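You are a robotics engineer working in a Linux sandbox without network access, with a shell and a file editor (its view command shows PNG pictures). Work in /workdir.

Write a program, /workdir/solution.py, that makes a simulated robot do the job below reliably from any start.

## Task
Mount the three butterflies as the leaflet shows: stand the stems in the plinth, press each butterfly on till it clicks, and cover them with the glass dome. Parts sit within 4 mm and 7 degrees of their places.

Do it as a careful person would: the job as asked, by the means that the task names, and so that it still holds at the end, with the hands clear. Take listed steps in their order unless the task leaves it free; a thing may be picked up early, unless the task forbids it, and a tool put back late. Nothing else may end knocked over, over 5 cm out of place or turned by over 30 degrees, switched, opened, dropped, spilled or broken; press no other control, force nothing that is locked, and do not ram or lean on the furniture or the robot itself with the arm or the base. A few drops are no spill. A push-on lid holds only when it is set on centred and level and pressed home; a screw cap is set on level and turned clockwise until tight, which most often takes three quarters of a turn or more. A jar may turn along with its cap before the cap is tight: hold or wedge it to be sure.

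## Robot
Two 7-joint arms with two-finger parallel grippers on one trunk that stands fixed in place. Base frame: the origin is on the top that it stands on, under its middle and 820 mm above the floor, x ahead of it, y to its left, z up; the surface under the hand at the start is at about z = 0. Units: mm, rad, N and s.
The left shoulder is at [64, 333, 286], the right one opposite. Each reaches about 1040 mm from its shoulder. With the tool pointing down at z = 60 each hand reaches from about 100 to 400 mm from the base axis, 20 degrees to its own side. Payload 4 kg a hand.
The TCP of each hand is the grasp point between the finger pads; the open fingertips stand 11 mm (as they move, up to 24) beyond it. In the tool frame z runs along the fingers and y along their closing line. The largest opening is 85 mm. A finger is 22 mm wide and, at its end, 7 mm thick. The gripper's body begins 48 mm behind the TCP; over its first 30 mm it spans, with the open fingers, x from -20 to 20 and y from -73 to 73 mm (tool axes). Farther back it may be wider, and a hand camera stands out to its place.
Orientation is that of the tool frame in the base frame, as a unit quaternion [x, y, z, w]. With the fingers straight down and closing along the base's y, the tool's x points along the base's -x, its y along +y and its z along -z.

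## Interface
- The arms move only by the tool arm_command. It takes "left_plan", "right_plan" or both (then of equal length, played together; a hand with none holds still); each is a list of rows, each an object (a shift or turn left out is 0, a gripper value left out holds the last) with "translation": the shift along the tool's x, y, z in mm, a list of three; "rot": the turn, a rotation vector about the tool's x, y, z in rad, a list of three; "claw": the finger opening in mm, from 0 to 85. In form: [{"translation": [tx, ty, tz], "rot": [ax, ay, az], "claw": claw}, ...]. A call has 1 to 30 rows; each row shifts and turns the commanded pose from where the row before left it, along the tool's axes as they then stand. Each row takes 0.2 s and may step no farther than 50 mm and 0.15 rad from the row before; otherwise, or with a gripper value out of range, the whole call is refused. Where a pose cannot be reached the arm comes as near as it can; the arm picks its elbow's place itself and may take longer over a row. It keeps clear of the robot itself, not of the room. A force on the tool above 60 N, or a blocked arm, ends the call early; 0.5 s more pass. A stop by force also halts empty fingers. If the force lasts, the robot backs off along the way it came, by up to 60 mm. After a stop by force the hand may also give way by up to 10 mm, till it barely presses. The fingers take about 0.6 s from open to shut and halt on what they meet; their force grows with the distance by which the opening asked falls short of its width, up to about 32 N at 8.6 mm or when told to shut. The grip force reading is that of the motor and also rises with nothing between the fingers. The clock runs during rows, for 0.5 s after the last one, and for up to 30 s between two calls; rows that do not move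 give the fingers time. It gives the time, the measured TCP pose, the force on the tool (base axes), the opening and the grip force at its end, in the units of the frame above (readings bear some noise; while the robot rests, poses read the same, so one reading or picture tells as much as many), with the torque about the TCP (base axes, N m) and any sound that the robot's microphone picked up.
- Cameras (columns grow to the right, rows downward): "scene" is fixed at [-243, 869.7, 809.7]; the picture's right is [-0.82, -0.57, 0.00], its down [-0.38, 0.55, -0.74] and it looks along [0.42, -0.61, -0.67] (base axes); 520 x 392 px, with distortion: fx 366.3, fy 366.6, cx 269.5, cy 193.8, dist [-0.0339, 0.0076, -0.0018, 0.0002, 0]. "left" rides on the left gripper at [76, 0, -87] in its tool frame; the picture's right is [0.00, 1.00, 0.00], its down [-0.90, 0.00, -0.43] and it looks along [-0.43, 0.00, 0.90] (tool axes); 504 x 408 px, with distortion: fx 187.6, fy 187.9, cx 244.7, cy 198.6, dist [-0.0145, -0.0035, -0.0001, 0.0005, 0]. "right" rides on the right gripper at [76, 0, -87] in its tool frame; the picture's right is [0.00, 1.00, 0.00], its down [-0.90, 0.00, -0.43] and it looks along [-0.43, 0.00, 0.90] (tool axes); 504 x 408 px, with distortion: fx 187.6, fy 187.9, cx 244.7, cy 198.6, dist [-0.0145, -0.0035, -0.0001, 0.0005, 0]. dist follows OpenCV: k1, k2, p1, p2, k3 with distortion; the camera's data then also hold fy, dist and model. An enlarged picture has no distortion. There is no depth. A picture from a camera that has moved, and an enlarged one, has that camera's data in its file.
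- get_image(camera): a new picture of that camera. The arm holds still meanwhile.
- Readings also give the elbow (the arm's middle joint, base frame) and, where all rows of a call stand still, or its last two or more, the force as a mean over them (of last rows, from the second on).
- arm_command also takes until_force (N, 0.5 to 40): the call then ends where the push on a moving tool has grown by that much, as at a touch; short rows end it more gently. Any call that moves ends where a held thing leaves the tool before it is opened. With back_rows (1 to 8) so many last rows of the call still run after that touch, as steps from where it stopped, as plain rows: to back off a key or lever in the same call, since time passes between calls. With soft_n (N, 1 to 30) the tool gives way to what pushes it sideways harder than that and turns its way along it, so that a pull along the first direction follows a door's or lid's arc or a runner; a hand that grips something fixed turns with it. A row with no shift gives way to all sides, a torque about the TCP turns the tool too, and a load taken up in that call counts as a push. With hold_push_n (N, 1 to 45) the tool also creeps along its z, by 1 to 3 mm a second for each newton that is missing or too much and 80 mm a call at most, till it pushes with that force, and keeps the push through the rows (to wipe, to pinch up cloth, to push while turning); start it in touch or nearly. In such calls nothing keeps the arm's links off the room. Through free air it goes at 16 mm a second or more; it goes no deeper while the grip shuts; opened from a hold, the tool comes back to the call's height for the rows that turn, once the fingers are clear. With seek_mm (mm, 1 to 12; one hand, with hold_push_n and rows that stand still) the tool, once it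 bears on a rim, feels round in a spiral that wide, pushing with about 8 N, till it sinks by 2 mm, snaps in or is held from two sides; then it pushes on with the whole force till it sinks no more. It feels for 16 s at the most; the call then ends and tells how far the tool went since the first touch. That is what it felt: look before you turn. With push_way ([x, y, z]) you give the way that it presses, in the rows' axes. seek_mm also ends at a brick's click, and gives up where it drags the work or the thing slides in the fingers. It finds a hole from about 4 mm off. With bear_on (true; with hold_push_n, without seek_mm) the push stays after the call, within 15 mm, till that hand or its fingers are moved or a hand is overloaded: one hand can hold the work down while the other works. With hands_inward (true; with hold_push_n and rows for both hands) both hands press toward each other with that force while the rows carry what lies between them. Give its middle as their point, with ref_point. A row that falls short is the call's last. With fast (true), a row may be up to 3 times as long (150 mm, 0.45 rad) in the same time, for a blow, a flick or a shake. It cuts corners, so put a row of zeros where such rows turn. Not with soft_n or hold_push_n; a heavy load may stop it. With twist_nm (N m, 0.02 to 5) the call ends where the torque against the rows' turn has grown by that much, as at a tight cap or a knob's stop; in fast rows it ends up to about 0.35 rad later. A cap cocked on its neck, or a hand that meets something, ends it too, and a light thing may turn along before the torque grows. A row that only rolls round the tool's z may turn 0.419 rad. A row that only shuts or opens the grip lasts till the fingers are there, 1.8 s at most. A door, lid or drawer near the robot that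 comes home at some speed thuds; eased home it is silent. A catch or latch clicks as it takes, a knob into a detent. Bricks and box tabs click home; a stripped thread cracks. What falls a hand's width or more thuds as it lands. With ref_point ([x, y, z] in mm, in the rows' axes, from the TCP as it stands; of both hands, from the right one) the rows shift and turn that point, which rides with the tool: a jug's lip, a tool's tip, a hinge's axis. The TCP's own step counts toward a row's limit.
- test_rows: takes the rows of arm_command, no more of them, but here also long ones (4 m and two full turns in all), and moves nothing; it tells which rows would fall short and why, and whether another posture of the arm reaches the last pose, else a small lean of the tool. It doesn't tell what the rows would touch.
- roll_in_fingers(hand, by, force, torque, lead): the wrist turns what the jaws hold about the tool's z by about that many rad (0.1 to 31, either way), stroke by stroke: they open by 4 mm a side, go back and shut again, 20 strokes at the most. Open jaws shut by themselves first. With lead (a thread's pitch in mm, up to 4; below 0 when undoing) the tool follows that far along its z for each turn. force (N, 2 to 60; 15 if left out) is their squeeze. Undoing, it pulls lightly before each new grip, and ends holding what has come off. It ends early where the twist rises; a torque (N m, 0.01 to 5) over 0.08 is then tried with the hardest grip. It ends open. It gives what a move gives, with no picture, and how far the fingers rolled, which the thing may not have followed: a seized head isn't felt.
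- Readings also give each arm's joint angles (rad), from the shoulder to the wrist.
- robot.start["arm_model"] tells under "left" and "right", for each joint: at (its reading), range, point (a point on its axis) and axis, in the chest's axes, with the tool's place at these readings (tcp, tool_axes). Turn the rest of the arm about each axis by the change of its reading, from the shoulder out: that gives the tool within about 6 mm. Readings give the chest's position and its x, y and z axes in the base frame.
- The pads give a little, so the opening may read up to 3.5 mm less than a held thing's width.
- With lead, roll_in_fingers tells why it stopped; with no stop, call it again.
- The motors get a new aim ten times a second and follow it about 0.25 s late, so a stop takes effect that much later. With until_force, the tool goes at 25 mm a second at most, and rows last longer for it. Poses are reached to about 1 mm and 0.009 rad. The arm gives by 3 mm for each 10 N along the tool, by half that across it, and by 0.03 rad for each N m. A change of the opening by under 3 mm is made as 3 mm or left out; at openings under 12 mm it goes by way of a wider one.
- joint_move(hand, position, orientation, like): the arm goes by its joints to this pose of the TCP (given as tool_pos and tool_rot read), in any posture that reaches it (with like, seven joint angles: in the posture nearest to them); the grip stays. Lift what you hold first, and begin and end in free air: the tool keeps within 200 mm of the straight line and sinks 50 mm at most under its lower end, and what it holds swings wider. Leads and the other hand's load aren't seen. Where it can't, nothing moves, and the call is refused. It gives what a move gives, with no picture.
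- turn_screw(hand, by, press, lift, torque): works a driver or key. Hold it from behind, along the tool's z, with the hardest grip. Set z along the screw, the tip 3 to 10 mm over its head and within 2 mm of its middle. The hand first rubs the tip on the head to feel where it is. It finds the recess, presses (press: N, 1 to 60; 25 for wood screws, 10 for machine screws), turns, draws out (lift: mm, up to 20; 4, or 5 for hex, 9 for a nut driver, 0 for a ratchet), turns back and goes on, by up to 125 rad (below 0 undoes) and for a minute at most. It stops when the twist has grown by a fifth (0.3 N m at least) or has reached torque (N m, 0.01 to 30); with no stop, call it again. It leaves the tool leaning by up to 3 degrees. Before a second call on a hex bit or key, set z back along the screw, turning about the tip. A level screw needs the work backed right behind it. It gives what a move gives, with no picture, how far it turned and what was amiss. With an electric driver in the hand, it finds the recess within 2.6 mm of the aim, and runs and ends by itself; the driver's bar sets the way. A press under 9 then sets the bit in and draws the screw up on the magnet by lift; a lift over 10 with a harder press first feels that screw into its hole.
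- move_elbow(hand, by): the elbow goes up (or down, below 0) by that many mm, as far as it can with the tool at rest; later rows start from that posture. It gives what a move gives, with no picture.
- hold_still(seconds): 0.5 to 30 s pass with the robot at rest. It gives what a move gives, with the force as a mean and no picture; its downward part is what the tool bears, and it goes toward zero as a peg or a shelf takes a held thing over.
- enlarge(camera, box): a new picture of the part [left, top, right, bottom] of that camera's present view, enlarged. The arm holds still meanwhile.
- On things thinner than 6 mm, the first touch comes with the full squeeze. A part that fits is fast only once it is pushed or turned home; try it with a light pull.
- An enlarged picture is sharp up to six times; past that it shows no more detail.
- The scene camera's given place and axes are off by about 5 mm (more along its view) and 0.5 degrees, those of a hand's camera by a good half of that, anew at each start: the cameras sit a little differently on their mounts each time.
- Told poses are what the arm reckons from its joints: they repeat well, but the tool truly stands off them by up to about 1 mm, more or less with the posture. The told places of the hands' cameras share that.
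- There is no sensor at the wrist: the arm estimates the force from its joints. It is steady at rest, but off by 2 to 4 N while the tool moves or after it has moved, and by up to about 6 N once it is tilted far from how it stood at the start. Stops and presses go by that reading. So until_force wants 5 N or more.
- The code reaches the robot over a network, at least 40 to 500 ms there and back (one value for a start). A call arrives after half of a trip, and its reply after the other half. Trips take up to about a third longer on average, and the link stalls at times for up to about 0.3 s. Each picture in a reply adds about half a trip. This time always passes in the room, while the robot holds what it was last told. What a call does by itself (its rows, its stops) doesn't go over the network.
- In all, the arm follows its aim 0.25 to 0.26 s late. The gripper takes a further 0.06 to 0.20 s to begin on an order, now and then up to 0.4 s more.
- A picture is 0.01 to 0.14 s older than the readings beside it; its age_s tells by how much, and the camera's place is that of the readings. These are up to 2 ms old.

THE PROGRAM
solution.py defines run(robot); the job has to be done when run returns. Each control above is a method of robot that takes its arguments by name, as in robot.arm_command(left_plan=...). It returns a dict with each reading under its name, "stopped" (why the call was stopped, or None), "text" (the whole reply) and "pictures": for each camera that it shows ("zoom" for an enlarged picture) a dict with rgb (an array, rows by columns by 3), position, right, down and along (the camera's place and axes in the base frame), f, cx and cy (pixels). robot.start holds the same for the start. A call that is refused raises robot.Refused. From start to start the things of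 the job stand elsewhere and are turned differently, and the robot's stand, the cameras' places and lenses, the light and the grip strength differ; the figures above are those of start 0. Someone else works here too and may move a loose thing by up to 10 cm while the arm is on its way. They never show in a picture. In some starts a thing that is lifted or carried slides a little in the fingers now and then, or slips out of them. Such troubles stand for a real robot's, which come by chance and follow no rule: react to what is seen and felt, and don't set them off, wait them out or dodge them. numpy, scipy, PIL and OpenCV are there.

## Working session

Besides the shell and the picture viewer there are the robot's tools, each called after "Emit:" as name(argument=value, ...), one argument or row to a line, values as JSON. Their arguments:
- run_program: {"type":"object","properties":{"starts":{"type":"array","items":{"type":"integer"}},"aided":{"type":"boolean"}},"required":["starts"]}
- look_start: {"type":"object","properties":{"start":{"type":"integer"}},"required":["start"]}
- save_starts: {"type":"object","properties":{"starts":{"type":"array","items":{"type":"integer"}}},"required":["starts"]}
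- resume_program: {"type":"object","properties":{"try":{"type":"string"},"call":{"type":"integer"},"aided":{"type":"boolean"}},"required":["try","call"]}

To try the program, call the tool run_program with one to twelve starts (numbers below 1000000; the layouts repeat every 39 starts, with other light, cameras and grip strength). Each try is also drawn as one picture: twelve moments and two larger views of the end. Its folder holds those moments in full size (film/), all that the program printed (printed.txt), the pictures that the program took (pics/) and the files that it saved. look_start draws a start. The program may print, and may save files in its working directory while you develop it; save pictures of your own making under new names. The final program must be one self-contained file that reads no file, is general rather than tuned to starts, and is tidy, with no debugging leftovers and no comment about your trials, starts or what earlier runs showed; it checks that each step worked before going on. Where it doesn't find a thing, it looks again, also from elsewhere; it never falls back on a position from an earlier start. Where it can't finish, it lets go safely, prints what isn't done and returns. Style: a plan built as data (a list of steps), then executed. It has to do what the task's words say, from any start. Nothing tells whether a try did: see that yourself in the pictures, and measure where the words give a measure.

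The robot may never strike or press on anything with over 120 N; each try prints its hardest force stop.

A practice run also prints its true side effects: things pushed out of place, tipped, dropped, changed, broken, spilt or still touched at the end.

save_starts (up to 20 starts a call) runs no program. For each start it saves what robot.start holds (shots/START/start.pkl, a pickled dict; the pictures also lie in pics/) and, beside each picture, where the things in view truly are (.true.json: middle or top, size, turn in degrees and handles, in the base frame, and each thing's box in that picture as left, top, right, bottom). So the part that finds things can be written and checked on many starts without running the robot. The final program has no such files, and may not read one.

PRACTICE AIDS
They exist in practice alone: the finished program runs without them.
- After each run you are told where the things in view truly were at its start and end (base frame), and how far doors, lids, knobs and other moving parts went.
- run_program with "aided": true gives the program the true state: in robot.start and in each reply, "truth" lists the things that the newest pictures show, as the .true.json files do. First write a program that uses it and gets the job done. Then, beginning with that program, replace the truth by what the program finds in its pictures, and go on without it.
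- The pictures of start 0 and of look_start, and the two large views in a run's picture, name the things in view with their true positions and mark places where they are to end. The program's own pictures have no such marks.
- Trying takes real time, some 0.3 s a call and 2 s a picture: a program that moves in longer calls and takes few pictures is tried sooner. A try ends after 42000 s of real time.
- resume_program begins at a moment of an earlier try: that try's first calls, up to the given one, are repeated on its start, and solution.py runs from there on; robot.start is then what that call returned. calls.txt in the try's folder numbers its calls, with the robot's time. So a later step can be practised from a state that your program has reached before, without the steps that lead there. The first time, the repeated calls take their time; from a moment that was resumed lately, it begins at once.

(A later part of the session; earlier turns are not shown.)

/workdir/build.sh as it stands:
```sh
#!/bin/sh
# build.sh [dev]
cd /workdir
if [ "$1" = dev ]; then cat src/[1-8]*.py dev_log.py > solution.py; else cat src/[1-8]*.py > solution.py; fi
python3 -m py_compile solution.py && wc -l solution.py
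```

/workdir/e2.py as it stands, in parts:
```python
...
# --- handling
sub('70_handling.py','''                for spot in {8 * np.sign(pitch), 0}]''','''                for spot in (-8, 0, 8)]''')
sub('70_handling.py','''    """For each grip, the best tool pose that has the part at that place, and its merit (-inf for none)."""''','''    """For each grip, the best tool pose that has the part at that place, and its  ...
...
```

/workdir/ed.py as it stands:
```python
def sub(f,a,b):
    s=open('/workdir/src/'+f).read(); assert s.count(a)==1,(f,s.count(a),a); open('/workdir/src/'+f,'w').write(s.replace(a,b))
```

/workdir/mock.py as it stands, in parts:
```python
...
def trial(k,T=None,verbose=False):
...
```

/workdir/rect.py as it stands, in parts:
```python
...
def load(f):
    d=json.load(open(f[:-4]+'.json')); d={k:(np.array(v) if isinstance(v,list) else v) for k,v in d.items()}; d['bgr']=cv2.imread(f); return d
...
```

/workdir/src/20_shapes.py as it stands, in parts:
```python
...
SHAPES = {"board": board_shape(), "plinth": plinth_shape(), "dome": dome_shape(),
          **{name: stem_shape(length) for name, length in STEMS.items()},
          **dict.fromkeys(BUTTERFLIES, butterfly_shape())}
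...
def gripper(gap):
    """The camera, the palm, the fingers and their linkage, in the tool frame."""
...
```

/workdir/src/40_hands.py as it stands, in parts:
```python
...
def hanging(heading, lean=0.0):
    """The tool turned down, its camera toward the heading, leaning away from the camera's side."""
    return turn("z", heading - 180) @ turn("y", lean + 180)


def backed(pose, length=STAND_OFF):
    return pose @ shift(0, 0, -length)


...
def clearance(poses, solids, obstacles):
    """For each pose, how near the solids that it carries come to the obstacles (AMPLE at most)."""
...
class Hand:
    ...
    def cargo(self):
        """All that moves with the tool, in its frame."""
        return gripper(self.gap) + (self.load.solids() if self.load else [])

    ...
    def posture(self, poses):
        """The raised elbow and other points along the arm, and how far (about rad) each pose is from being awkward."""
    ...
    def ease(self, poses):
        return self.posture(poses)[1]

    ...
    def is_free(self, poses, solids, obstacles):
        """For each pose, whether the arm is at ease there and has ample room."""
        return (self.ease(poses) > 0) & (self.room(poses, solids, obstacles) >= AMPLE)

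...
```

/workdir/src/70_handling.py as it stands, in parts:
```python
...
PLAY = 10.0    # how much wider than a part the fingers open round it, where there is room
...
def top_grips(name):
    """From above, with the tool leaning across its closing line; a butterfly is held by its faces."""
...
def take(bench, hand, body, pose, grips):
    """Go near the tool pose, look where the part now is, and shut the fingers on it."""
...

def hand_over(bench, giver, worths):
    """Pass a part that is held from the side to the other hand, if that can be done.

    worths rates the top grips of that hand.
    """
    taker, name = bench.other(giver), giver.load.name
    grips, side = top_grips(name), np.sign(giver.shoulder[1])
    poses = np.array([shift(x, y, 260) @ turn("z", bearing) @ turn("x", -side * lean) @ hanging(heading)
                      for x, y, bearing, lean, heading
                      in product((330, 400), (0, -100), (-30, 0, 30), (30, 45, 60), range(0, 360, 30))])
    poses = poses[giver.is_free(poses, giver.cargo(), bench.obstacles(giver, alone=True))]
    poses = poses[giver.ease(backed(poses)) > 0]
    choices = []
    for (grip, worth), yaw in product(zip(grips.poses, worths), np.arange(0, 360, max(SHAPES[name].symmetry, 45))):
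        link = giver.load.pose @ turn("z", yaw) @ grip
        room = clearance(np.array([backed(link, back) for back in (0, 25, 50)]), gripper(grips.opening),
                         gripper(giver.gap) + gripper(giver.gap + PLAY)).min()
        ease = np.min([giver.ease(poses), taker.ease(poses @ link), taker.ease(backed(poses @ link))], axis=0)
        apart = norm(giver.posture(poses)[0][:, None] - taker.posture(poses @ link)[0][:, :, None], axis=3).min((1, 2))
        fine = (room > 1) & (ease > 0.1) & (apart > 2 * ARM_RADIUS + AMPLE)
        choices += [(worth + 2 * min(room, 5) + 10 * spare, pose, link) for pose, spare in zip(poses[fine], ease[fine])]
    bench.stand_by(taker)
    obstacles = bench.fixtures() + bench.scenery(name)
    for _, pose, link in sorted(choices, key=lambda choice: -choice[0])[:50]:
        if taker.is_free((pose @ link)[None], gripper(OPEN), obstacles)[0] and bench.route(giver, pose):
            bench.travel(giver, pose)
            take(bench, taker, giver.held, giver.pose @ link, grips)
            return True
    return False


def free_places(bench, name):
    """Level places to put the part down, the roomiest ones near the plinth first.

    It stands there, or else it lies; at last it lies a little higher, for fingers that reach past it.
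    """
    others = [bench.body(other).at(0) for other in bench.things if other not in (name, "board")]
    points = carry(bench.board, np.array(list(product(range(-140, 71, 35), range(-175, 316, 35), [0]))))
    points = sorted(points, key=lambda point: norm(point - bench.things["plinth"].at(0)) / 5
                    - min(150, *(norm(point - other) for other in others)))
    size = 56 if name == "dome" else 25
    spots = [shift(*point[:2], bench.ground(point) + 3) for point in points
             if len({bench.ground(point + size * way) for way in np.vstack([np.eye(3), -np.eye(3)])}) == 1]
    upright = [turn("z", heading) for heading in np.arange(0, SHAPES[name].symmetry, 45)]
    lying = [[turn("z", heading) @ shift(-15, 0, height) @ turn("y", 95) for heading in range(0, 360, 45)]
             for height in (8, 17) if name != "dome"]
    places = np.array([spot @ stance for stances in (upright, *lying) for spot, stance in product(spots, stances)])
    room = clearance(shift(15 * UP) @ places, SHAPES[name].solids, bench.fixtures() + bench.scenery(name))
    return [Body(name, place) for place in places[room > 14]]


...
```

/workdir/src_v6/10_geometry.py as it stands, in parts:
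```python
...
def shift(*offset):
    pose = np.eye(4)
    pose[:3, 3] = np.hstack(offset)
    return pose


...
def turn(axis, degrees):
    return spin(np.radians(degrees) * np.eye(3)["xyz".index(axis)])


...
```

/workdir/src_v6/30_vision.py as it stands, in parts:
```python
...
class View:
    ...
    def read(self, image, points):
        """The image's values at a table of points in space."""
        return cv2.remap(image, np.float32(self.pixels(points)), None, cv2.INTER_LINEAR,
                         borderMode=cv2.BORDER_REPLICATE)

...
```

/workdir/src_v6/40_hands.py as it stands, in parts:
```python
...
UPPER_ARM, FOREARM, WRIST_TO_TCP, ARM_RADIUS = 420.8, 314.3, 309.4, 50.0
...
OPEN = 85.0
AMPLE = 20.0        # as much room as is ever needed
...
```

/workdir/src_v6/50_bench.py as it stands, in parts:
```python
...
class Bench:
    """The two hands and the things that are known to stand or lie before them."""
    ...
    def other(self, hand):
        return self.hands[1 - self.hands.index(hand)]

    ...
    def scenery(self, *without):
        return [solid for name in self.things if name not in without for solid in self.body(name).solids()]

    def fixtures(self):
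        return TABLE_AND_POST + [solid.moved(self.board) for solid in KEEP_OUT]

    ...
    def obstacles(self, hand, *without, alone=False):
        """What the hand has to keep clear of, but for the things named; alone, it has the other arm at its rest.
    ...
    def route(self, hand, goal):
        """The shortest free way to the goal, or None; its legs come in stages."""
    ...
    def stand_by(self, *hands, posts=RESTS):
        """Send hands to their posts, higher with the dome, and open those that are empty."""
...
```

```bash
cd /workdir && cp -r src src_v7 && cat > e3.py <<'EOF'
from ed import sub
sub('70_handling.py','''    worths rates the top grips of that hand.
    """
    taker, name''','''    worths rates the top grips of that hand.  It is best done low and near, over the free part of the table.
    """
    taker, name''')
sub('70_handling.py','''    poses = np.array([shift(x, y, 260) @ turn("z", bearing) @ turn("x", -side * lean) @ hanging(heading)
                      for x, y, bearing, lean, heading
                      in product((330, 400), (0, -100), (-30, 0, 30), (30, 45, 60), range(0, 360, 30))])
    poses = poses[giver.is_free(poses, giver.cargo(), bench.obstacles(giver, alone=True))]
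    poses = poses[giver.ease(backed(poses)) > 0]
''','''    spots = product((250, 300, 350), (50, -40, -110), (190, 260))
    poses = np.array([shift(spot) @ turn("z", bearing) @ turn("x", -side * lean) @ hanging(heading)
                      for spot, bearing, lean, heading in product(spots, (-30, 0, 30), (30, 45, 60), range(0, 360, 30))])
    poses = poses[giver.ease(backed(poses)) > 0]
    poses = poses[giver.is_free(poses, giver.cargo(), bench.obstacles(giver, alone=True))]
''')
sub('70_handling.py','''        choices += [(worth + 2 * min(room, 5) + 10 * spare, pose, link) for pose, spare in zip(poses[fine], ease[fine])]
''','''        merits = worth + 2 * min(room, 5) + 10 * np.minimum(ease, 0.4) - poses[:, :3, 3] @ (0.02, 0, 0.01)
        choices += [(merit, pose, link) for merit, pose in zip(merits[fine], poses[fine])]
''')
EOF
python3 e3.py && cat > t61.py <<'EOF'
from mock import *
_t=Bench.travel
def travel(s,hand,goal):
    if sys._getframe(1).f_code.co_name=='hand_over':
        f=sys._getframe(1).f_locals
        ch=sorted(f['choices'],key=lambda c:-c[0]); rank=[i for i,c in enumerate(ch) if c[1] is goal][0]
        print('   hand over',hand.side,goal[:3,3],'ease',hand.ease(goal[None]),s.other(hand).ease((goal@f['link'])[None]),'rank',rank,'of',len(ch))
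    return _t(s,hand,goal)
Bench.travel=travel
for k in sys.argv[1:]: trial(int(k))
EOF
awk 'length>120' src/*.py; (python3 t61.py 0 1 2 5 6 7 8 9 10 11 14 > o1.txt 2>&1 &) ; timeout 570 python3 t61.py 15 16 17 22 25 31 32 34 35 37 > o2.txt 2>&1; cat o1.txt o2.txt | cut -c1-220
```

```text
                      for spot, bearing, lean, heading in product(spots, (-30, 0, 30), (30, 45, 60), range(0, 360, 30))])
   hand over left [250.  50. 190.] ease [0.5] [0.3] rank 14 of 2700
0 [ 275. -250.] r:long(10) l:medium(0) l:short(10) r:yellow(30) r:dome(0) put_down l:orange(4) hand_over r:orange(55) l:blue(20) r:dome(0) OK calls 221 rows 1360 ease -0.06 cpu 42
   hand over left [250.  50. 190.] ease [0.5] [0.6] rank 2 of 1325
1 [ 275. -250.] r:long(10) l:medium(0) l:short(0) r:yellow(30) l:orange(20) r:blue(27w) hand_over put_down l:blue(10) hand_over r:blue(38) r:dome(0) OK calls 216 rows 1279 ease 0.04 cpu 61
   hand over right [300. -40. 260.] ease [0.4] [0.4] rank 12 of 432
2 [ 275. -250.] r:long(10) l:medium(0) l:short(0) r:yellow(30) l:orange(20) r:blue(26w) hand_over l:blue(84) r:dome(0) OK calls 214 rows 1319 ease 0.02 cpu 35
   hand over right [250.  50. 260.] ease [0.8] [0.5] rank 1 of 1064
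5 [ 275. -250.] r:long(10) l:medium(0) l:short(0) r:yellow(30) l:orange(20) r:blue(19w) hand_over l:blue(64) r:dome(0) OK calls 209 rows 1267 ease 0.01 cpu 32
   hand over left [250.  50. 260.] ease [0.7] [0.6] rank 13 of 1717
   hand over left [250.  50. 190.] ease [0.5] [0.6] rank 2 of 1657
6 [ 275. -250.] r:long(10) l:medium(0) l:short(0) l:yellow(4w) hand_over r:yellow(53) put_down l:yellow(0) l:orange(20) l:blue(4) hand_over r:blue(38) r:dome(0) OK calls 224 rows 1366 ease 0.02 cpu 49
   hand over right [ 250. -110.  190.] ease [0.5] [0.4] rank 1 of 783
7 [ 325. -250.] r:long(10) l:medium(10) r:short(20) r:yellow(20) r:orange(20) r:blue(20w) hand_over l:blue(58) r:dome(0) OK calls 230 rows 1440 ease 0.02 cpu 56
   hand over left [250.  50. 260.] ease [0.6] [0.5] rank 8 of 510
8 [ 325. -200.] l:long(0) l:medium(0) l:short(0) r:yellow(20) l:orange(20) l:blue(10w) hand_over r:blue(76) r:dome(0) OK calls 197 rows 1184 ease -0.02 cpu 51
   hand over right [250. -40. 260.] ease [0.5] [0.5] rank 2 of 1957
9 [ 325. -250.] r:long(10) l:medium(10) l:short(10) r:yellow(20) r:orange(20) r:blue(10) hand_over l:blue(65) r:dome(0) OK calls 212 rows 1320 ease 0.00 cpu 58
   hand over left [ 300. -110.  190.] ease [0.7] [0.4] rank 3 of 853
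15 [ 275. -250.] r:long(10) l:medium(0) l:short(0) r:yellow(30) l:orange(12w) hand_over r:orange(83) l:blue(20) r:dome(0) OK calls 211 rows 1325 ease -0.02 cpu 37
   hand over left [250.  50. 260.] ease [0.5] [0.5] rank 7 of 2447
   hand over left [250.  50. 190.] ease [0.5] [0.5] rank 3 of 2959
16 [ 275. -250.] r:long(10) l:medium(0) l:short(0) l:yellow(7) hand_over r:yellow(64) l:orange(20) r:blue(21w) hand_over put_down l:blue(17) hand_over r:blue(41) r:dome(0) OK calls 234 rows 1396 ease -0.05 cpu 54
   hand over left [250.  50. 260.] ease [0.6] [0.5] rank 1 of 538
17 [ 275. -250.] r:long(10) l:medium(0) l:short(10) r:yellow(30) l:orange(9w) hand_over r:orange(65) l:blue(20) r:dome(0) OK calls 216 rows 1314 ease -0.09 cpu 47
   hand over left [250.  50. 260.] ease [0.5] [0.6] rank 9 of 1549
22 [ 275. -250.] r:long(10) l:medium(0) l:short(0) r:yellow(30) l:orange(20) l:blue(17w) hand_over r:blue(62) r:dome(0) OK calls 206 rows 1273 ease 0.01 cpu 53
   hand over left [250.  50. 260.] ease [0.6] [0.5] rank 18 of 2785
25 [ 275. -250.] r:long(10) l:medium(0) l:short(0) r:yellow(30) l:orange(20) l:blue(0) hand_over r:blue(55) r:dome(0) OK calls 200 rows 1201 ease 0.02 cpu 34
   hand over left [250.  50. 260.] ease [0.6] [0.6] rank 14 of 2348
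31 [ 275. -250.] r:long(10) l:medium(0) l:short(0) r:yellow(30) l:orange(8) hand_over put_down l:orange(10) hand_over r:orange(66) l:blue(20) r:dome(0) OK calls 219 rows 1315 ease 0.08 cpu 46
   hand over left [250.  50. 260.] ease [0.6] [0.4] rank 26 of 3538
32 [ 275. -250.] r:long(10) l:medium(0) l:short(0) l:yellow(14) hand_over put_down l:yellow(8) hand_over r:yellow(48) l:orange(20) l:blue(20) r:dome(0) OK calls 227 rows 1398 ease 0.02 cpu 49
   hand over left [250.  50. 260.] ease [0.6] [0.4] rank 18 of 2331
34 [ 275. -250.] r:long(10) l:medium(0) l:short(0) r:yellow(30) l:orange(20) l:blue(0) hand_over r:blue(80) r:dome(0) OK calls 192 rows 1147 ease 0.04 cpu 32
   hand over left [250.  50. 190.] ease [0.5] [0.5] rank 2 of 3092
   hand over left [250.  50. 190.] ease [0.5] [0.6] rank 2 of 1854
35 [ 275. -250.] r:long(10) l:medium(0) r:short(20) l:yellow(30) hand_over put_down l:yellow(5) hand_over r:yellow(41) l:orange(20) l:blue(9) hand_over r:blue(38) r:dome(0) OK calls 235 rows 1403 ease -0.03 cpu 61
   hand over left [250.  50. 190.] ease [0.5] [0.5] rank 2 of 2553
37 [ 275. -250.] r:long(10) l:medium(0) r:short(20) r:yellow(30) l:orange(20) l:blue(8) hand_over r:blue(41) r:dome(0) OK calls 193 rows 1101 ease -0.01 cpu 45
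```

```bash
cd /workdir && sleep 60; tail -6 o1.txt | cut -c1-200; cat > e3.py <<'EOF'
from ed import sub
import re
s=open('src/70_handling.py').read()
a=s.index('def hand_over'); b=s.index('def free_places')
s=s[:a]+'''def hand_over(bench, giver, worths):
    """Pass a part that is held from the side to the other hand, if that can be done.

    worths rates the top grips of that hand.  It is best done low and near, over the free part of the table.
    """
    taker, name = bench.other(giver), giver.load.name
    grips, side = top_grips(name), np.sign(giver.shoulder[1])
    attitudes = [turn("z", bearing) @ turn("x", -side * lean) @ hanging(heading)
                 for bearing, lean, heading in product((-30, 0, 30), (30, 45, 60), range(0, 360, 30))]
    poses = np.vstack([shift(spot) @ attitudes for spot in product((250, 300, 350), (30, -40, -110), (190, 260))])
    poses = poses[giver.ease(backed(poses)) > 0]
    poses = poses[giver.is_free(poses, giver.cargo(), bench.obstacles(giver, alone=True))]
    choices = []
    for (grip, worth), yaw in product(zip(grips.poses, worths), np.arange(0, 360, max(SHAPES[name].symmetry, 45))):
        link = giver.load.pose @ turn("z", yaw) @ grip
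        room = clearance(np.array([backed(link, back) for back in (0, 25, 50)]), gripper(grips.opening),
                         gripper(giver.gap) + gripper(giver.gap + PLAY)).min()
        ease = np.min([giver.ease(poses), taker.ease(poses @ link), taker.ease(backed(poses @ link))], axis=0)
        apart = norm(giver.posture(poses)[0][:, None] - taker.posture(poses @ link)[0][:, :, None], axis=3).min((1, 2))
        fine = (room > 1) & (ease > 0.1) & (apart > 2 * ARM_RADIUS + AMPLE)
        merits = worth + 2 * min(room, 5) + 10 * np.minimum(ease, 0.5) - poses[:, :3, 3] @ (0.02, 0, 0.01)
        choices += [(merit, pose, link) for merit, pose in zip(merits[fine], poses[fine])]
    bench.stand_by(taker)
    obstacles = bench.fixtures() + bench.scenery(name)
    for _, pose, link in sorted(choices, key=lambda choice: -choice[0])[:300]:
        is_roomy = taker.is_free(np.array([pose @ link, backed(pose @ link)]), gripper(OPEN), obstacles).all()
        if is_roomy and bench.route(giver, pose):
            bench.travel(giver, pose)
            take(bench, taker, giver.held, giver.pose @ link, grips)
            return True
    return False


'''+s[b:]
open('src/70_handling.py','w').write(s)
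EOF
python3 e3.py; awk 'length>120' src/*.py; (python3 t61.py 1 16 31 6 10 11 14 > o1.txt 2>&1 &) ; timeout 500 python3 t61.py 32 35 2 8 15 34 25 > o2.txt 2>&1; sleep 30; cat o1.txt o2.txt | cut -c1-220
```

```text
   hand over right [250. -40. 260.] ease [0.5] [0.5] rank 2 of 1957
9 [ 325. -250.] r:long(10) l:medium(10) l:short(10) r:yellow(20) r:orange(20) r:blue(10) hand_over l:blue(65) r:dome(0) OK calls 212 rows 1320 ease 0.00 cpu 58
   hand over left [250. -40. 190.] ease [0.7] [0.5] rank 11 of 3002
10 [ 325. -200.] r:long(10) l:medium(0) l:short(0) r:yellow(20) l:orange(20) l:blue(8) hand_over r:blue(67) r:dome(0) OK calls 212 rows 1319 ease 0.11 cpu 92
   hand over left [250.  50. 260.] ease [0.6] [0.6] rank 4 of 2364
11 [ 275. -250.] r:long(10) l:medium(10) l:short(0) r:yellow(30) l:orange(20) r:dome(0) put_down l:blue(2) hand_over r:blue(45) r:dome(0) OK calls 221 rows 1308 ease 0.01 cpu 39
   hand over left [250.  30. 190.] ease [0.5] [0.6] rank 0 of 1322
1 [ 275. -250.] r:long(10) l:medium(0) l:short(0) r:yellow(30) l:orange(20) r:blue(27w) hand_over put_down l:blue(10) hand_over r:blue(38) r:dome(0) OK calls 216 rows 1279 ease 0.04 cpu 62
   hand over left [250.  30. 260.] ease [0.5] [0.4] rank 8 of 2315
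   hand over left [250.  30. 190.] ease [0.5] [0.4] rank 1 of 2819
16 [ 275. -250.] r:long(10) l:medium(0) l:short(0) l:yellow(7) hand_over r:yellow(57) l:orange(20) r:blue(21w) hand_over put_down l:blue(17) hand_over r:blue(41) r:dome(0) OK calls 231 rows 1392 ease -0.05 cpu 52
   hand over left [250.  30. 260.] ease [0.6] [0.5] rank 11 of 2292
31 [ 275. -250.] r:long(10) l:medium(0) l:short(0) r:yellow(30) l:orange(8) hand_over put_down l:orange(10) hand_over r:orange(66) l:blue(20) r:dome(0) OK calls 218 rows 1309 ease 0.08 cpu 47
   hand over left [250.  30. 260.] ease [0.7] [0.6] rank 9 of 1703
   hand over left [250.  30. 260.] ease [0.6] [0.8] rank 3 of 1654
6 [ 275. -250.] r:long(10) l:medium(0) l:short(0) l:yellow(4w) hand_over r:yellow(53) put_down l:yellow(0) l:orange(20) l:blue(4) hand_over r:blue(38) r:dome(0) OK calls 221 rows 1357 ease 0.02 cpu 47
   hand over left [250.  30. 260.] ease [0.6] [0.5] rank 6 of 2867
10 [ 325. -200.] r:long(10) l:medium(0) l:short(0) r:yellow(20) l:orange(20) l:blue(8) hand_over r:blue(45) r:dome(0) OK calls 216 rows 1339 ease 0.10 cpu 92
   hand over left [250.  30. 260.] ease [0.6] [0.5] rank 2 of 2329
11 [ 275. -250.] r:long(10) l:medium(10) l:short(0) r:yellow(30) l:orange(20) r:dome(0) put_down l:blue(2) hand_over r:blue(45) r:dome(0) OK calls 221 rows 1308 ease 0.01 cpu 36

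14 [ 275. -250.] r:long(10) l:medium(0) l:short(10) r:yellow(30) l:orange(20) l:blue(7w) hand_over r:blue(57) r:dome(0) OK calls 194 rows 1159 ease -0.01 cpu 41
   hand over left [250.  30. 260.] ease [0.6] [0.5] rank 17 of 3507
32 [ 275. -250.] r:long(10) l:medium(0) l:short(0) l:yellow(14) hand_over put_down l:yellow(8) hand_over r:yellow(55) l:orange(20) l:blue(20) r:dome(0) OK calls 226 rows 1398 ease 0.02 cpu 53
   hand over left [250.  30. 190.] ease [0.5] [0.6] rank 2 of 3064
   hand over left [250.  30. 190.] ease [0.5] [0.6] rank 0 of 1854
35 [ 275. -250.] r:long(10) l:medium(0) r:short(20) l:yellow(30) hand_over put_down l:yellow(5) hand_over r:yellow(48) l:orange(20) l:blue(9) hand_over r:blue(38) r:dome(0) OK calls 236 rows 1413 ease -0.03 cpu 70
   hand over right [ 350. -110.  260.] ease [0.4] [0.6] rank 22 of 413
2 [ 275. -250.] r:long(10) l:medium(0) l:short(0) r:yellow(30) l:orange(20) r:blue(26w) hand_over l:blue(71) r:dome(0) OK calls 207 rows 1249 ease 0.02 cpu 35
   hand over left [250.  30. 260.] ease [0.6] [0.5] rank 2 of 480
8 [ 325. -200.] l:long(0) l:medium(0) l:short(0) r:yellow(20) l:orange(20) l:blue(10w) hand_over r:blue(76) r:dome(0) OK calls 197 rows 1182 ease -0.02 cpu 53
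   hand over left [ 300. -110.  190.] ease [0.7] [0.4] rank 0 of 821
15 [ 275. -250.] r:long(10) l:medium(0) l:short(0) r:yellow(30) l:orange(12w) hand_over r:orange(83) l:blue(20) r:dome(0) OK calls 211 rows 1325 ease -0.02 cpu 34
   hand over left [350. -40. 190.] ease [0.7] [0.6] rank 40 of 2277
34 [ 275. -250.] r:long(10) l:medium(0) l:short(0) r:yellow(30) l:orange(20) l:blue(0) hand_over r:blue(67) r:dome(0) OK calls 187 rows 1120 ease 0.04 cpu 34
   hand over left [250.  30. 260.] ease [0.6] [0.5] rank 4 of 2757
25 [ 275. -250.] r:long(10) l:medium(0) l:short(0) r:yellow(30) l:orange(20) l:blue(0) hand_over r:blue(55) r:dome(0) OK calls 200 rows 1199 ease 0.02 cpu 32
```

```bash
cd /workdir && cat src/10_geometry.py src/30_vision.py
```

```text
"""Mount three enamel butterflies on brass stems in a plinth and cover them with a glass dome.

Every thing is found by fitting its outline to the pictures of the two hand cameras.  One hand
carries a part while the other watches it from the side.  Lengths are in mm, and poses are
4 x 4 matrices in the base frame.
"""
from collections import deque
from contextlib import suppress
from copy import copy
from dataclasses import dataclass, replace
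from functools import cache, cached_property
from itertools import chain, islice, permutations, product

import cv2
import numpy as np
from numpy.linalg import inv, norm
from scipy.sparse.csgraph import dijkstra
from scipy.spatial.transform import Rotation


class Setback(Exception):
    """A step did not work out; it may be tried again after a fresh look."""


# ------------------------------------------------------------------------------------ geometry

UP = np.array([0.0, 0.0, 1.0])


def shift(*offset):
    pose = np.eye(4)
    pose[:3, 3] = np.hstack(offset)
    return pose


def spin(vector):
    pose = np.eye(4)
    pose[:3, :3] = Rotation.from_rotvec(vector).as_matrix()
    return pose


def turn(axis, degrees):
    return spin(np.radians(degrees) * np.eye(3)["xyz".index(axis)])


def rotvec(pose):
    return Rotation.from_matrix(pose[:3, :3]).as_rotvec()


def carry(pose, points):
    """Points moved by a pose, or by each of a stack of poses."""
    return points @ np.swapaxes(pose[..., :3, :3], -1, -2) + pose[..., None, :3, 3]


def unit(vectors):
    return vectors / np.maximum(norm(vectors, axis=-1, keepdims=True), 1e-9)


def dot(a, b):
    return (a * b).sum(-1)


def swing(a, b):
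    """The rotation vector of the shortest turn from direction a to direction b."""
    axis = np.cross(a, b)
    return unit(axis) * np.arctan2(norm(axis), a @ b)


def tilt(pose):
    return np.degrees(norm(swing(UP, pose[:3, 2])))


def distance(a, b):
    """How far poses are apart; a turn of one degree counts about as 2 mm."""
    return norm((a - b)[..., :3, 3], axis=-1) + 80 * norm((a - b)[..., :3, :3], axis=(-2, -1))


def line(start, goal, stride=10.0, extra_turns=0):
    """Poses from start to goal: straight, with z swung the short way and rolled as needed."""
    tip = swing(start[:3, 2], goal[:3, 2])
    roll = rotvec(inv(spin(tip) @ start) @ goal)[2] + 2 * np.pi * extra_turns
    way = goal[:3, 3] - start[:3, 3]
    count = int(np.ceil(max(norm(way) / stride, (norm(tip) + abs(roll)) * 300 / stride, 1)))
    share = np.arange(1, count + 1)[:, None] / count
    poses = np.tile(np.eye(4), (count, 1, 1))
    poses[:, :3, :3] = (Rotation.from_rotvec(share * tip).as_matrix() @ start[:3, :3]
                        @ Rotation.from_rotvec(share * roll * UP).as_matrix())
    poses[:, :3, 3] = start[:3, 3] + share * way
    return poses


@dataclass
class Solid:
    """A box, or a cylinder along z, centred on its frame."""
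    frame: np.ndarray
    half: np.ndarray
    is_round: bool = False
    is_clear: bool = False

    def moved(self, pose):
        return replace(self, frame=pose @ self.frame)

    def local(self, points):
        return (points - self.frame[:3, 3]) @ self.frame[:3, :3]

    def distance(self, points):
        x, y, z = np.moveaxis(np.abs(self.local(points)), -1, 0)
        if self.is_round:
            x, y = np.sqrt(x * x + y * y), 0.0 * y
        x, y, z = x - self.half[0], y - self.half[1], z - self.half[2]
        outside = np.sqrt(np.maximum(x, 0) ** 2 + np.maximum(y, 0) ** 2 + np.maximum(z, 0) ** 2)
        return outside + np.minimum(np.maximum(np.maximum(x, y), z), 0)

    def hides(self, points, eye, margin):
        """Whether the solid, grown by margin, stands between the eye and each point."""
        origin, half = self.local(eye), self.half + margin
        ray = self.local(points) - origin + 1e-9
        a, b = (-half - origin) / ray, (half - origin) / ray
        enter, leave = np.minimum(a, b).max(1), np.maximum(a, b).min(1)
        if self.is_round:
            square = dot(ray[:, :2], ray[:, :2])
            nearest = -(ray[:, :2] @ origin[:2]) / square
            chord = nearest ** 2 - (origin[:2] @ origin[:2] - half[0] ** 2) / square
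            chord = np.sqrt(np.maximum(chord, 0))
            enter, leave = np.maximum(enter, nearest - chord), np.minimum(leave, nearest + chord)
        return (enter < leave) & (enter < 1) & (leave > 0)

    def skin(self, spacing):
        """Points spread over the surface."""
        axes = [np.linspace(-h, h, int(np.ceil(2 * h / spacing)) + 1) for h in self.half]
        grid = np.array(list(product(*axes)))
        grid = grid[(np.abs(grid) > self.half - 1e-6).any(1)]
        if self.is_round:
            grid[:, :2] = unit(grid[:, :2]) * np.abs(grid[:, :2]).max(1, keepdims=True)
        return carry(self.frame, grid)


def box(*spans):
    spans = np.array(spans, float)
    return Solid(shift(spans.mean(1)), np.ptp(spans, axis=1) / 2)


def cylinder(radius, bottom, top, x=0.0, y=0.0, is_clear=False):
    half = np.array([radius, radius, (top - bottom) / 2])
    return Solid(shift(x, y, (bottom + top) / 2), half, True, is_clear)


def rod(a, b, radius):
    frame = shift(a) @ spin(swing(UP, unit(b - a)))
    return cylinder(radius, -radius / 2, norm(b - a) + radius / 2).moved(frame)




# -------------------------------------------------------------------------------------- vision

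ROUGH, SURE = 0.4, 0.52    # qualities of a fit: worth a closer look, and to be trusted


class View:
    """An enlarged picture, its camera's pose, what stood in its way, and how far it may be off."""

    def __init__(self, picture, eye, blockers=(), doubt=0.5):
        self.eye, self.blockers, self.doubt = eye, list(blockers), doubt
        self.f, self.centre = picture["f"], np.array([picture["cx"], picture["cy"]])
        self.rgb = np.float32(picture["rgb"]) / 255
        self.lab = cv2.GaussianBlur(cv2.cvtColor(self.rgb, cv2.COLOR_RGB2Lab), (0, 0), 0.9)

    def pixels(self, points):
        local = (points - self.eye[:3, 3]) @ self.eye[:3, :3]
        return self.centre + self.f * local[..., :2] / np.maximum(local[..., 2:], 1)

    def read(self, image, points):
        """The image's values at a table of points in space."""
        return cv2.remap(image, np.float32(self.pixels(points)), None, cv2.INTER_LINEAR,
                         borderMode=cv2.BORDER_REPLICATE)

    def shows(self, points, scenery=()):
        pixels = self.pixels(points)
        shown = ((pixels > 3) & (pixels < np.array(self.rgb.shape[1::-1]) - 4)).all(1)
        return shown & unhidden(points, self.eye[:3, 3], self.blockers, 0.5) & unhidden(
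            points, self.eye[:3, 3], scenery, -0.3)

    @cached_property
    def grain(self):
        """The direction of the edge at each pixel, as a vector of twice its angle and length up to 1."""
        dx, dy = (cv2.Sobel(self.lab, -1, *order) / 8 for order in ((1, 0), (0, 1)))
        xx, xy, yy = dot(dx, dx), dot(dx, dy), dot(dy, dy)
        grain = np.dstack([yy - xx, -2 * xy]) / (xx + yy + 2.0 ** 2)[..., None]
        return np.pad(cv2.GaussianBlur(grain, (0, 0), 0.8)[1:-1, 1:-1], ((1, 1), (1, 1), (0, 0)))


def unhidden(points, eye, solids, margin):
    shown = np.ones(len(points), bool)
    for solid in solids:
        if not solid.is_clear:
            shown &= ~solid.hides(points, eye, margin)
    return shown


def outline(body, eye):
    """The body's edges as seen from the eye: points, unit vectors along and across, weights."""
    points, along, outside, facing, radius = np.split(body.shape.edges, [3, 6, 9, 12], axis=1)
    eye = (eye - body.pose[:3, 3]) @ body.pose[:3, :3]
    rays = unit(points - eye)
    across = np.cross(along, rays)
    weights = norm(across, axis=1)
    across = unit(across)
    points = points + radius * across
    keep = (weights > 0.3) & (dot(across, outside) >= 0) & (dot(facing, rays) <= -0.3 * norm(facing, axis=1))
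    keep &= unhidden(points, eye, [solid for solid in body.shape.solids if solid.is_round], -0.3)
    turned = body.pose[:3, :3].T
    return carry(body.pose, points[keep]), np.cross(rays, across)[keep] @ turned, across[keep] @ turned, weights[keep]


def edge_marks(view, points, along, across, reach, most=6):
    """Offsets (mm) and strengths (0 to 1) of the picture's edges within reach across each point."""
    pixel = np.median(norm(points - view.eye[:3, 3], axis=1)) / view.f
    count = int(reach / (0.7 * pixel)) + 6
    offsets = np.arange(-count, count + 1) * 0.7 * pixel
    middle = points[:, None] + offsets[:, None] * across[:, None]
    strips = np.stack([view.read(view.lab, middle + k * 1.5 * pixel * along[:, None]) for k in (-1, 0, 1)])
    steep = norm(np.gradient(strips.mean(0), axis=1), axis=2) / 0.7
    askew = norm(strips[2] - strips[0], axis=2) / 3
    before, here, after = steep[:, :-2], steep[:, 1:-1], steep[:, 2:]
    clean = np.maximum(here ** 2 - 3 * askew[:, 1:-1] ** 2, 0) * ((here > before) & (here >= after))
    places = offsets[1:-1] + 0.35 * pixel * (after - before) / np.maximum(2 * here - before - after, 1e-6)
    best = np.argsort(-clean, axis=1)[:, :most]
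    clean = np.take_along_axis(clean, best, 1)
    return np.take_along_axis(places, best, 1) * (clean > 0), clean / (clean + 1.5 ** 2), np.full(len(points), pixel)


def twist(amounts):
    return shift(amounts[:3]) @ spin(amounts[3:])


def lever(frame, points, across):
    """How far each small shift and turn of the frame moves the points across their edges."""
    return np.c_[across @ frame[:3, :3], np.cross(points - frame[:3, 3], across) @ frame[:3, :3]]


def settle(levers, places, strengths, weights, sharpness, starts, blurs):
    """From each start, pull the model onto the nearest edges; the best end and its matches."""
    def agreement(x, blur):
        width = np.maximum(sharpness, blur)
        miss = np.float32((places - (x @ levers.T)[..., None]) / width[:, None])
        return strengths * np.exp(-0.5 * miss * miss), width

    def merit(x, blur):
        return agreement(x, blur)[0].max(2) @ weights - 0.5 * dot(x, x)

    x = starts[np.argsort(-merit(starts, blurs[0]))[:24]]
    for blur in np.repeat(blurs, 3):
        votes, width = agreement(x, blur)
        votes *= (weights / width ** 2)[:, None] / (votes.sum(2, keepdims=True) + 0.3)
        stiffness = (levers.T * votes.sum(2)[:, None]) @ levers + np.eye(x.shape[1])
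        x = np.linalg.solve(stiffness, ((votes * places).sum(2) @ levers)[..., None])[..., 0]
    best = x[np.argmax(merit(x, 0))]
    return best, agreement(best[None], 1.5 * sharpness)[0].max(2)[0]


@dataclass
class Fit:
    body: Body
    shares: np.ndarray    # for each view, the share of the visible outline that lies on edges
    seen: np.ndarray      # for each view, the share of the outline that is not hidden
    slips: np.ndarray     # for each view, the twist by which its camera was off

    @property
    def quality(self):
        return self.shares @ self.seen / max(self.seen.sum(), 0.25)

    @property
    def is_sure(self):
        """The thing is there, and no camera with a good view of it says otherwise."""
        return self.quality > SURE and (self.shares[self.seen > 0.5] > 0.33).all()

    @property
    def is_refuted(self):
        """The thing would show well if it were there, and it does not."""
        return self.seen.max() > 0.5 and self.quality < ROUGH

    @property
    def evidence(self):
        """Grows with the outline that is found and falls with the outline that is missed."""
        return (self.shares - 0.42) @ self.seen * len(self.body.shape.edges)


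def fit(body, spread, views, scenery=(), pivot=None, mount_spread=None):
    """Move the body till its outline lies on the views' edges.

    spread tells how far it may be off along and round the pivot's axes (mm, degrees).  Each view
    may be off by its own doubt, and with mount_spread all views may share an error of the camera.
    """
    pivot = body.pose if pivot is None else pivot
    blocks = [spread, mount_spread or [0] * 6] + [[view.doubt] * 3 + [0] * 3 for view in views]
    scales = np.array(blocks, float) * np.r_[1, 1, 1, np.radians([1, 1, 1])]
    x, dice, eyes = np.zeros(scales.size), np.random.default_rng(0), [view.eye for view in views]
    shares, seen = np.zeros(len(views)), np.zeros(len(views))

    def state():
        amounts = x.reshape(-1, 6) * scales
        frame = pivot @ twist(amounts[0])
        return frame, body.moved(frame @ inv(pivot)), amounts[1] + amounts[2:]

    for looseness in (1.0, 0.25, 0.0):
        frame, moved, slips = state()
        parts, scatter = [], 0.0
        for index, view in enumerate(views):
            view = copy(view)
            view.eye = eyes[index] @ twist(slips[index])
            points, along, across, weights = outline(moved, view.eye[:3, 3])
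            shown = view.shows(points, scenery)
            seen[index] = weights[shown].sum() / weights.sum() if shown.sum() > 5 else 0
            if seen[index]:
                points, along, across, weights = points[shown], along[shown], across[shown], weights[shown]
                levers = np.zeros((len(points), *scales.shape))
                levers[:, 0] = lever(frame, points, across)
                levers[:, 1] = levers[:, 2 + index] = -lever(view.eye, points, across)
                levers = (levers * scales).reshape(len(points), -1)
                scatter = max(scatter, looseness * np.percentile(norm(levers, axis=1), 80))
                places, strengths, pixel = edge_marks(view, points, along, across, 1 + 2.5 * scatter)
                parts.append((levers, places + (levers @ x)[:, None], strengths, weights,
                              np.hypot(0.5 * pixel, 0.15), np.full(len(points), index)))
        if not parts:
            break
        *tables, owners = map(np.concatenate, zip(*parts))
        starts = x + looseness * np.linspace(0, 1.3, 1500 if looseness else 1)[:, None] ** 0.5 * dice.normal(
            size=(1500 if looseness else 1, x.size))
        x, matches = settle(*tables, starts, scatter * np.array([0.3, 0.15, 0.07, 0]))
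        shares = np.bincount(owners, matches * tables[3], len(views)) / np.maximum(
            np.bincount(owners, tables[3], len(views)), 1e-9)
    _, moved, slips = state()
    return Fit(moved, shares, seen, slips)


def likeness(body, offsets, view):
    """For each offset of the body, how well its outline follows the view's edges (1 at best).

    Edges that run on past the ends of a stem count against it.
    """
    points, along, _, weights = outline(body, view.eye[:3, 3])
    some = slice(None, None, max(1, len(points) // 70))
    points, along, weights = points[some], along[some], weights[some]
    dx, dy = unit(view.pixels(points + along) - view.pixels(points)).T
    doubled = np.c_[dx * dx - dy * dy, 2 * dx * dy] * (weights / weights.sum())[:, None]

    def match(places):
        return view.read(view.grain, offsets[:, None] + places).reshape(len(offsets), -1) @ doubled.ravel()

    scores, span = match(points), body.shape.length * body.pose[:3, 2]
    if body.name in STEMS and scores.max() > 0.2:
        scores -= np.maximum(match(points - span), match(points + span)).clip(0)
    return scores


def scan(name, stances, view, area, step):
    """The body in each stance is slid over the area's floor; where its outline best follows the edges."""
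    offsets = np.array(list(product(*[np.arange(-7.5, 8) * step] * 2, [0])))
    low, high = area.min(0) + 8 * step, area.max(0) + 8 * step
    centres = np.array(list(product(*[np.arange(low[k], high[k], 16 * step) for k in (0, 1)], [area[:, 2].min()])))
    finds = []
    for centre, stance in product(centres, stances):
        scores = likeness(Body(name, shift(centre) @ stance), offsets, view)
        finds.append((scores.max(), Body(name, shift(centre + offsets[scores.argmax()]) @ stance)))
    peaks = []
    for _, body in sorted(finds, key=lambda find: -find[0])[:200]:
        if all(norm(body.at(26) - peak.at(26)) > 15 for peak in peaks):
            peaks.append(body)
    return peaks


def propped(stem, view, views):
    """A stem as one view has it, slid and tipped in its lines of sight till all the views agree best."""
    collar = shift(stem.at(26))
    ray = unit(stem.at(26) - view.eye[:3, 3])
    offsets, hinge = np.outer(np.arange(-70, 15), ray), unit(np.cross(ray, stem.pose[:3, 2]))
    tipped = [stem.moved(collar @ spin(np.radians(angle) * hinge) @ inv(collar)) for angle in range(-60, 61, 2)]
    scores = np.array([sum(likeness(body, offsets, other) for other in views) for body in tipped])
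    angle, offset = np.unravel_index(scores.argmax(), scores.shape)
    return tipped[angle].moved(shift(offsets[offset]))


def tint(body, views):
    """The colour (a and b of Lab) of a butterfly's enamel, where no glare washes it out."""
    spots = np.array([0.6 * np.mean(enamel, axis=0) + 0.4 * np.array(corner)
                      for enamel in ENAMELS for corner in enamel])
    spots = np.vstack([spots, spots * (-1, 1)])
    colours = [np.zeros((1, 2))]
    for view in views:
        face = np.sign(dot(view.eye[:3, 3] - body.at(0), body.pose[:3, 0]))
        points = carry(body.pose, np.c_[np.full(len(spots), 1.3 * face), spots])
        colours.append(view.read(view.lab, points[None])[0, view.shows(points), 1:])
    colours = np.vstack(colours)
    return colours[norm(colours, axis=1) >= np.percentile(norm(colours, axis=1), 60)].mean(0)
```

```bash
cd /workdir && cat src/60_survey.py
```

```text
# -------------------------------------------------------------------------------------- survey

# Places to look from, in the board's frame; each further survey uses the next pair.
LOOKOUTS = [{"left": shift(35, 210, 313) @ hanging(180), "right": shift(49, -200, 313) @ hanging(0)},
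            {"left": shift(20, 255, 290) @ hanging(0), "right": shift(-20, -60, 290) @ hanging(0)},
            {"left": shift(-60, 120, 290) @ hanging(180), "right": shift(20, -195, 290) @ hanging(225)}]

LEVELS = (0.0, BOARD_TOP, 17.0, 24.5, BOARD_TOP + FELT_TOP)    # table, board, propped up, rack or ledge, felt


def looseness(body, scale=1.0):
    """How far the thing may be off (the spread for a fit), and the pivot for that."""
    if body.name in ("board", "plinth"):
        return np.r_[2 * scale, 2 * scale, 0.3, 0, 0, 1.5 * scale], body.pose
    if tilt(body.pose) > 30:
        return scale * np.array([2, 2, 2, 6, 6, 6]), body.pose @ shift(0, 0, 22)
    lean = 1.5 if body.name == "dome" else 2.0
    return scale * np.array([1.5, 1.5, 1.2, lean, lean, 5 * (body.name in BUTTERFLIES)]), body.pose


def refit(bench, body, views, scale=1.0, without=()):
    spread, pivot = looseness(body, scale)
    return fit(body, spread, views, bench.scenery(body.name, *without), pivot)


def close_ups(bench, body):
    return [bench.view(hand, body.bounds(8)) for hand in bench.hands]


def stances(name, is_lying):
    """The ways the thing may stand or lie, on the origin."""
    if name == "dome":
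        leans = [turn("z", heading) @ shift(0, 0, -2) @ turn("y", 6) for heading in range(0, 360, 45)]
        return [np.eye(4), *leans]
    if not is_lying:
        yaws = range(0, 180, 30) if name in BUTTERFLIES else (0, -3, 3) if name == "board" else [0]
        return [turn("z", yaw) for yaw in yaws]
    headings = np.linspace(0, 360, int(SHAPES[name].length * 0.6), endpoint=False)
    return [shift(0, 0, 5) @ turn("z", heading) @ turn("y", 90) @ shift(0, 0, -22) for heading in headings]


def sightings(bench, name, is_lying, tiles):
    """What scans of the tiles find, slid along the line of sight to each level where something would bear it."""
    bearers = [solid for solid in TABLE_AND_POST + bench.scenery() if not solid.is_clear]
    for view, area in tiles:
        for body in scan(name, stances(name, is_lying), view, area, 1.6 if name in SMALL_PARTS else 3.0)[:5]:
            if is_lying and name in STEMS:
                yield propped(body, view, [other for other, _ in tiles])
            ray = body.at(22) - view.eye[:3, 3]
            for level in {"board": [0], "dome": LEVELS[:2]}.get(name, LEVELS):
                slid = body.moved(shift(ray * (level - area[:, 2].min()) / ray[2]))
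                if name not in SMALL_PARTS or -3 < clearance(slid.pose[None], slid.shape.solids, bearers)[0] < 4:
                    yield slid


def guesses(bench, missing, tiles):
    """Batches of poses to try while things are missing: rack and pegs, the plinth, then what scans find."""
    if missing[0] in STEMS:
        seats, searches = RACK_HOLES, list(product(missing, [False])) + list(product(missing, [True]))
    elif missing[0] in BUTTERFLIES:
        seats, searches = PEGS, [(missing[-1], True), (missing[-1], False)]
    else:
        seats, searches = [], [(missing[0], False)]
    yield [Body(name, bench.board @ shift(seat)) for name, seat in product(missing, seats)]
    if bench.doubts > 1:
        yield [Body(name, STEP_OF[name].seat(bench).pose @ turn("z", yaw))
               for name in missing if name in STEP_OF and STEP_OF[name].base in bench.things
               for yaw in (range(0, 180, 20) if name in BUTTERFLIES else [0])]
    for name, is_lying in searches:
        if name in missing:
            yield sightings(bench, name, is_lying, tiles)


def is_plausible(bench, body):
    """It is in its seat, or else it rests on something low and is not inside another thing."""
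    is_inside = body.name in SMALL_PARTS and any(
        solid.distance(body.at(26)) < 3 * (name in STEP_OF)
        for name in bench.things if name != "dome" for solid in bench.body(name).solids())
    is_seated = body.name in STEP_OF and STEP_OF[body.name].would_seat(bench, body)
    return is_seated or -7 < body.bounds()[:, 2].min() < 40 and not is_inside


def is_convincing(bench, result):
    """A small part has to show in both cameras, till every lookout has been tried."""
    least = 0.3 if result.body.name in SMALL_PARTS and bench.doubts <= len(LOOKOUTS) else 0.0
    is_well_seen = result.seen.min() >= least and result.seen.sum() > 0.4
    return result.is_sure and is_well_seen and is_plausible(bench, result.body)


def check_on(bench, name):
    """Measure a loose thing where it was last seen, and forget it if it does not show there."""
    result = refit(bench, bench.things[name], close_ups(bench, bench.things[name]), 1.5)
    if result.is_sure:
        bench.things[name] = result.body
    elif result.seen.max() > 0.3:
        del bench.things[name]


def find(bench, names, tiles):
    """Find the loose things of one kind: where they were last seen, or else anywhere in the tiles."""
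    names = [name for name in names if not bench.holder(name) and name not in bench.riders()]
    for name in [name for name in names if name in bench.things]:
        check_on(bench, name)
    sought = [name for name in names if name not in bench.things]
    views, missing, tints = [view for view, _ in tiles], list(sought), {}
    for batch in guesses(bench, missing, tiles) if missing else ():
        fits = [refit(bench, body, views, 2.0) for body in batch if is_plausible(bench, body)]
        for rough in sorted(fits, key=lambda result: -result.evidence)[:9]:
            if missing and rough.quality > ROUGH and is_plausible(bench, rough.body):
                near = close_ups(bench, Body(missing[0], rough.body.pose))
                rivals = missing if missing[0] in STEMS else missing[:1]
                result = max((refit(bench, Body(name, rough.body.pose), near) for name in rivals),
                             key=lambda result: result.evidence)
                if is_convincing(bench, result):
                    bench.things[result.body.name] = result.body
                    missing.remove(result.body.name)
                    if result.body.name in BUTTERFLIES:
                        tints[result.body.name] = tint(result.body, near)
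    if tints:
        name_by_colour(bench, tints, sought)


def insist_on(bench, names):
    missing = [name for name in names if name not in bench.things]
    if missing:
        raise Setback("cannot find the " + " and the ".join(missing))


def name_by_colour(bench, tints, names):
    """Share the names out among newly found butterflies so that their colours fit best."""
    def agreement(choice):
        hues = np.radians([BUTTERFLIES[name] for name in choice])
        return dot(np.c_[np.cos(hues), np.sin(hues)], np.array(list(tints.values()))).sum()

    poses = [bench.things.pop(name).pose for name in tints]
    for name, pose in zip(max(permutations(names, len(tints)), key=agreement), poses):
        bench.things[name] = Body(name, pose)


def fit_plinth(bench, pose, views, scale=1.0):
    """Fit the plinth from that pose on, taking along what rests on it."""
    filled = [step.spot[:2] for step in PLAN if step.part in STEMS and step.is_seated(bench)]
    plinth, scenery = Body("plinth", pose, plinth_shape(filled)), bench.scenery("plinth", *bench.riders())
    for name in bench.riders():
        scenery += bench.things[name].moved(pose @ inv(bench.things["plinth"].pose)).solids()
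    return fit(plinth, looseness(plinth, scale)[0], views, scenery)


def find_plinth(bench, tiles):
    """Try where it was last seen and then what scans find, with each way that its holes may lie."""
    scans = (body for view, area in tiles for body in scan("plinth", stances("plinth", False), view, area, 3.0)[:3])
    for guess in chain([bench.things["plinth"]] if "plinth" in bench.things else [], scans):
        views = close_ups(bench, guess)
        rough = fit_plinth(bench, shift(*guess.at(0)[:2], bench.ground(guess.at(0))), views, 2.0)
        if rough.quality > ROUGH - 0.05:
            result = max((fit_plinth(bench, shift(rough.body.at(0)) @ turn("z", yaw), views, 1.5)
                          for yaw in range(-56, 57, 8)), key=lambda result: result.evidence)
            if result.quality > SURE:
                return bench.move_plinth(result.body.pose)
    raise Setback("cannot find the plinth")


def register(bench, views):
    """Find the plinth in the views, and shift the views till they agree on where it is."""
    result = fit_plinth(bench, bench.things["plinth"].pose, views)
    if result.quality < SURE:
        raise Setback("the plinth is not where it was")
    bench.move_plinth(result.body.pose)
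    for view, slip in zip(views, result.slips):
        view.eye, view.doubt = view.eye @ twist(slip), 0.1


def fit_seated(bench, name, views):
    """Measure how a stem, or the butterfly on it, leans about their hole."""
    step = STEP_OF[name]
    body = bench.things[name] if step.clicks else step.place(bench)
    spread = [0.6, 0.6, 1.2, 2, 2, 5] if step.clicks else [0.4, 0.4, 0.7, 2.5, 2.5, 0]
    pivot = body.pose @ shift(0, 0, FELT_TOP - HOLE_DEPTH / 2 - step.spot[2])
    return fit(body, spread, views, bench.scenery(name), pivot)


def review(bench, views):
    """Measure what rests on the plinth and forget what has plainly gone; tells what was seen well."""
    register(bench, views)
    seen = []
    for name in reversed(bench.riders()):
        is_seated = name != "dome" and STEP_OF[name].is_seated(bench)
        result = fit_seated(bench, name, views) if is_seated else refit(bench, bench.things[name], views, 1.3)
        if result.quality > SURE:
            bench.things[name] = result.body
            seen.append(name)
        elif result.is_refuted and not STEP_OF[name].is_capped(bench):
            del bench.things[name]
    return seen


def calibrate(bench, hand):
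    """Learn how the camera sits on the hand, from the plinth seen with the wrist turned both ways."""
    plinth, views = bench.things["plinth"], []
    side = np.sign(hand.shoulder[1])
    for offset, turns in (((45, 130 * side, 290), (-80, 80)), ((45, 70 * side, 220), (80, -80))):
        spot = plinth.at(0) + offset
        outward = np.degrees(np.arctan2(*(spot - hand.shoulder)[1::-1]))
        for angle in turns:
            pose = shift(spot) @ hanging(outward + angle)
            if hand.is_free(pose[None], hand.cargo(), bench.obstacles(hand))[0]:
                bench.travel(hand, pose)
                views.append(bench.view(hand, plinth.bounds(5)))
                views[-1].doubt = 0.4
    if len(views) < 2:
        raise Setback(f"the {hand.side} hand cannot get over the plinth")
    middle = np.mean([refit(bench, plinth, [view], 3.0).body.at(0) for view in views], axis=0)
    middle[2] = bench.ground(middle)
    plinth = plinth.moved(shift(middle - plinth.at(0)))
    error = hand.mount_error
    for _ in range(3):
        result = fit(plinth, looseness(plinth, 0.7)[0], views, bench.scenery("plinth"), None, [3, 3, 5, 0.3, 0.3, 0.3])
        error = error @ twist(result.slips.mean(0))
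        if result.shares.min() > SURE + 0.2:
            break
        for view in views:
            view.eye = view.eye @ twist(result.slips.mean(0))
    if result.shares.min() < SURE:
        raise Setback(f"the {hand.side} camera could not be calibrated")
    bench.move_plinth(result.body.pose)
    hand.mount_error, hand.doubt = error, 0.8


def survey(bench):
    """Look over the table with both hands, from other places and more widely each time that it fails."""
    def strip(front, back, right, left, frame=None, floor=5):
        corners = np.array(list(product((front, back), (right, left), (floor, floor + 45))), float)
        return carry(bench.board if frame is None else frame, corners)

    posts = LOOKOUTS[(bench.doubts - 1) % len(LOOKOUTS)]
    bench.stand_by(*bench.hands, posts=posts)
    whole = [(bench.view(hand), strip(-200, 160, -300, 400)) for hand in bench.hands]
    find(bench, ["board"], whole)
    insist_on(bench, ["board"])
    find_plinth(bench, whole)
    if bench.riders():
        points = np.vstack([bench.things[name].bounds(5) for name in ("plinth", *bench.riders())])
        review(bench, [bench.view(hand, points) for hand in bench.hands])
    find(bench, ["dome"], whole)
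    insist_on(bench, ["dome"])
    if not bench.is_calibrated:
        for hand in bench.hands:
            bench.stand_by(bench.other(hand))
            calibrate(bench, hand)
        bench.is_calibrated = True
        bench.stand_by(*bench.hands, posts=posts)
        for name in ("board", "dome"):
            check_on(bench, name)
        insist_on(bench, ["board", "dome"])
    areas = [strip(-135, 140, y, y + 270) for y in (-235, 15)]
    if bench.doubts > 1:
        areas = [strip(-200, 150, y, y + 270) for y in (-340, -90, 160)]
        areas.append(strip(-65, 65, -65, 65, bench.things["plinth"].pose, FELT_TOP))
    tiles = [(bench.view(hand, area), area) for hand in bench.hands for area in areas]
    for names in (BUTTERFLIES, STEMS):
        find(bench, names, tiles)
    insist_on(bench, SMALL_PARTS)
    bench.doubts = 0
```

```bash
cd /workdir && ./build.sh && awk 'length>120' solution.py; python3 -m pyflakes solution.py 2>/dev/null; rm -rf src_v7; cp -r src src_v7
```

```text
1795 solution.py
```

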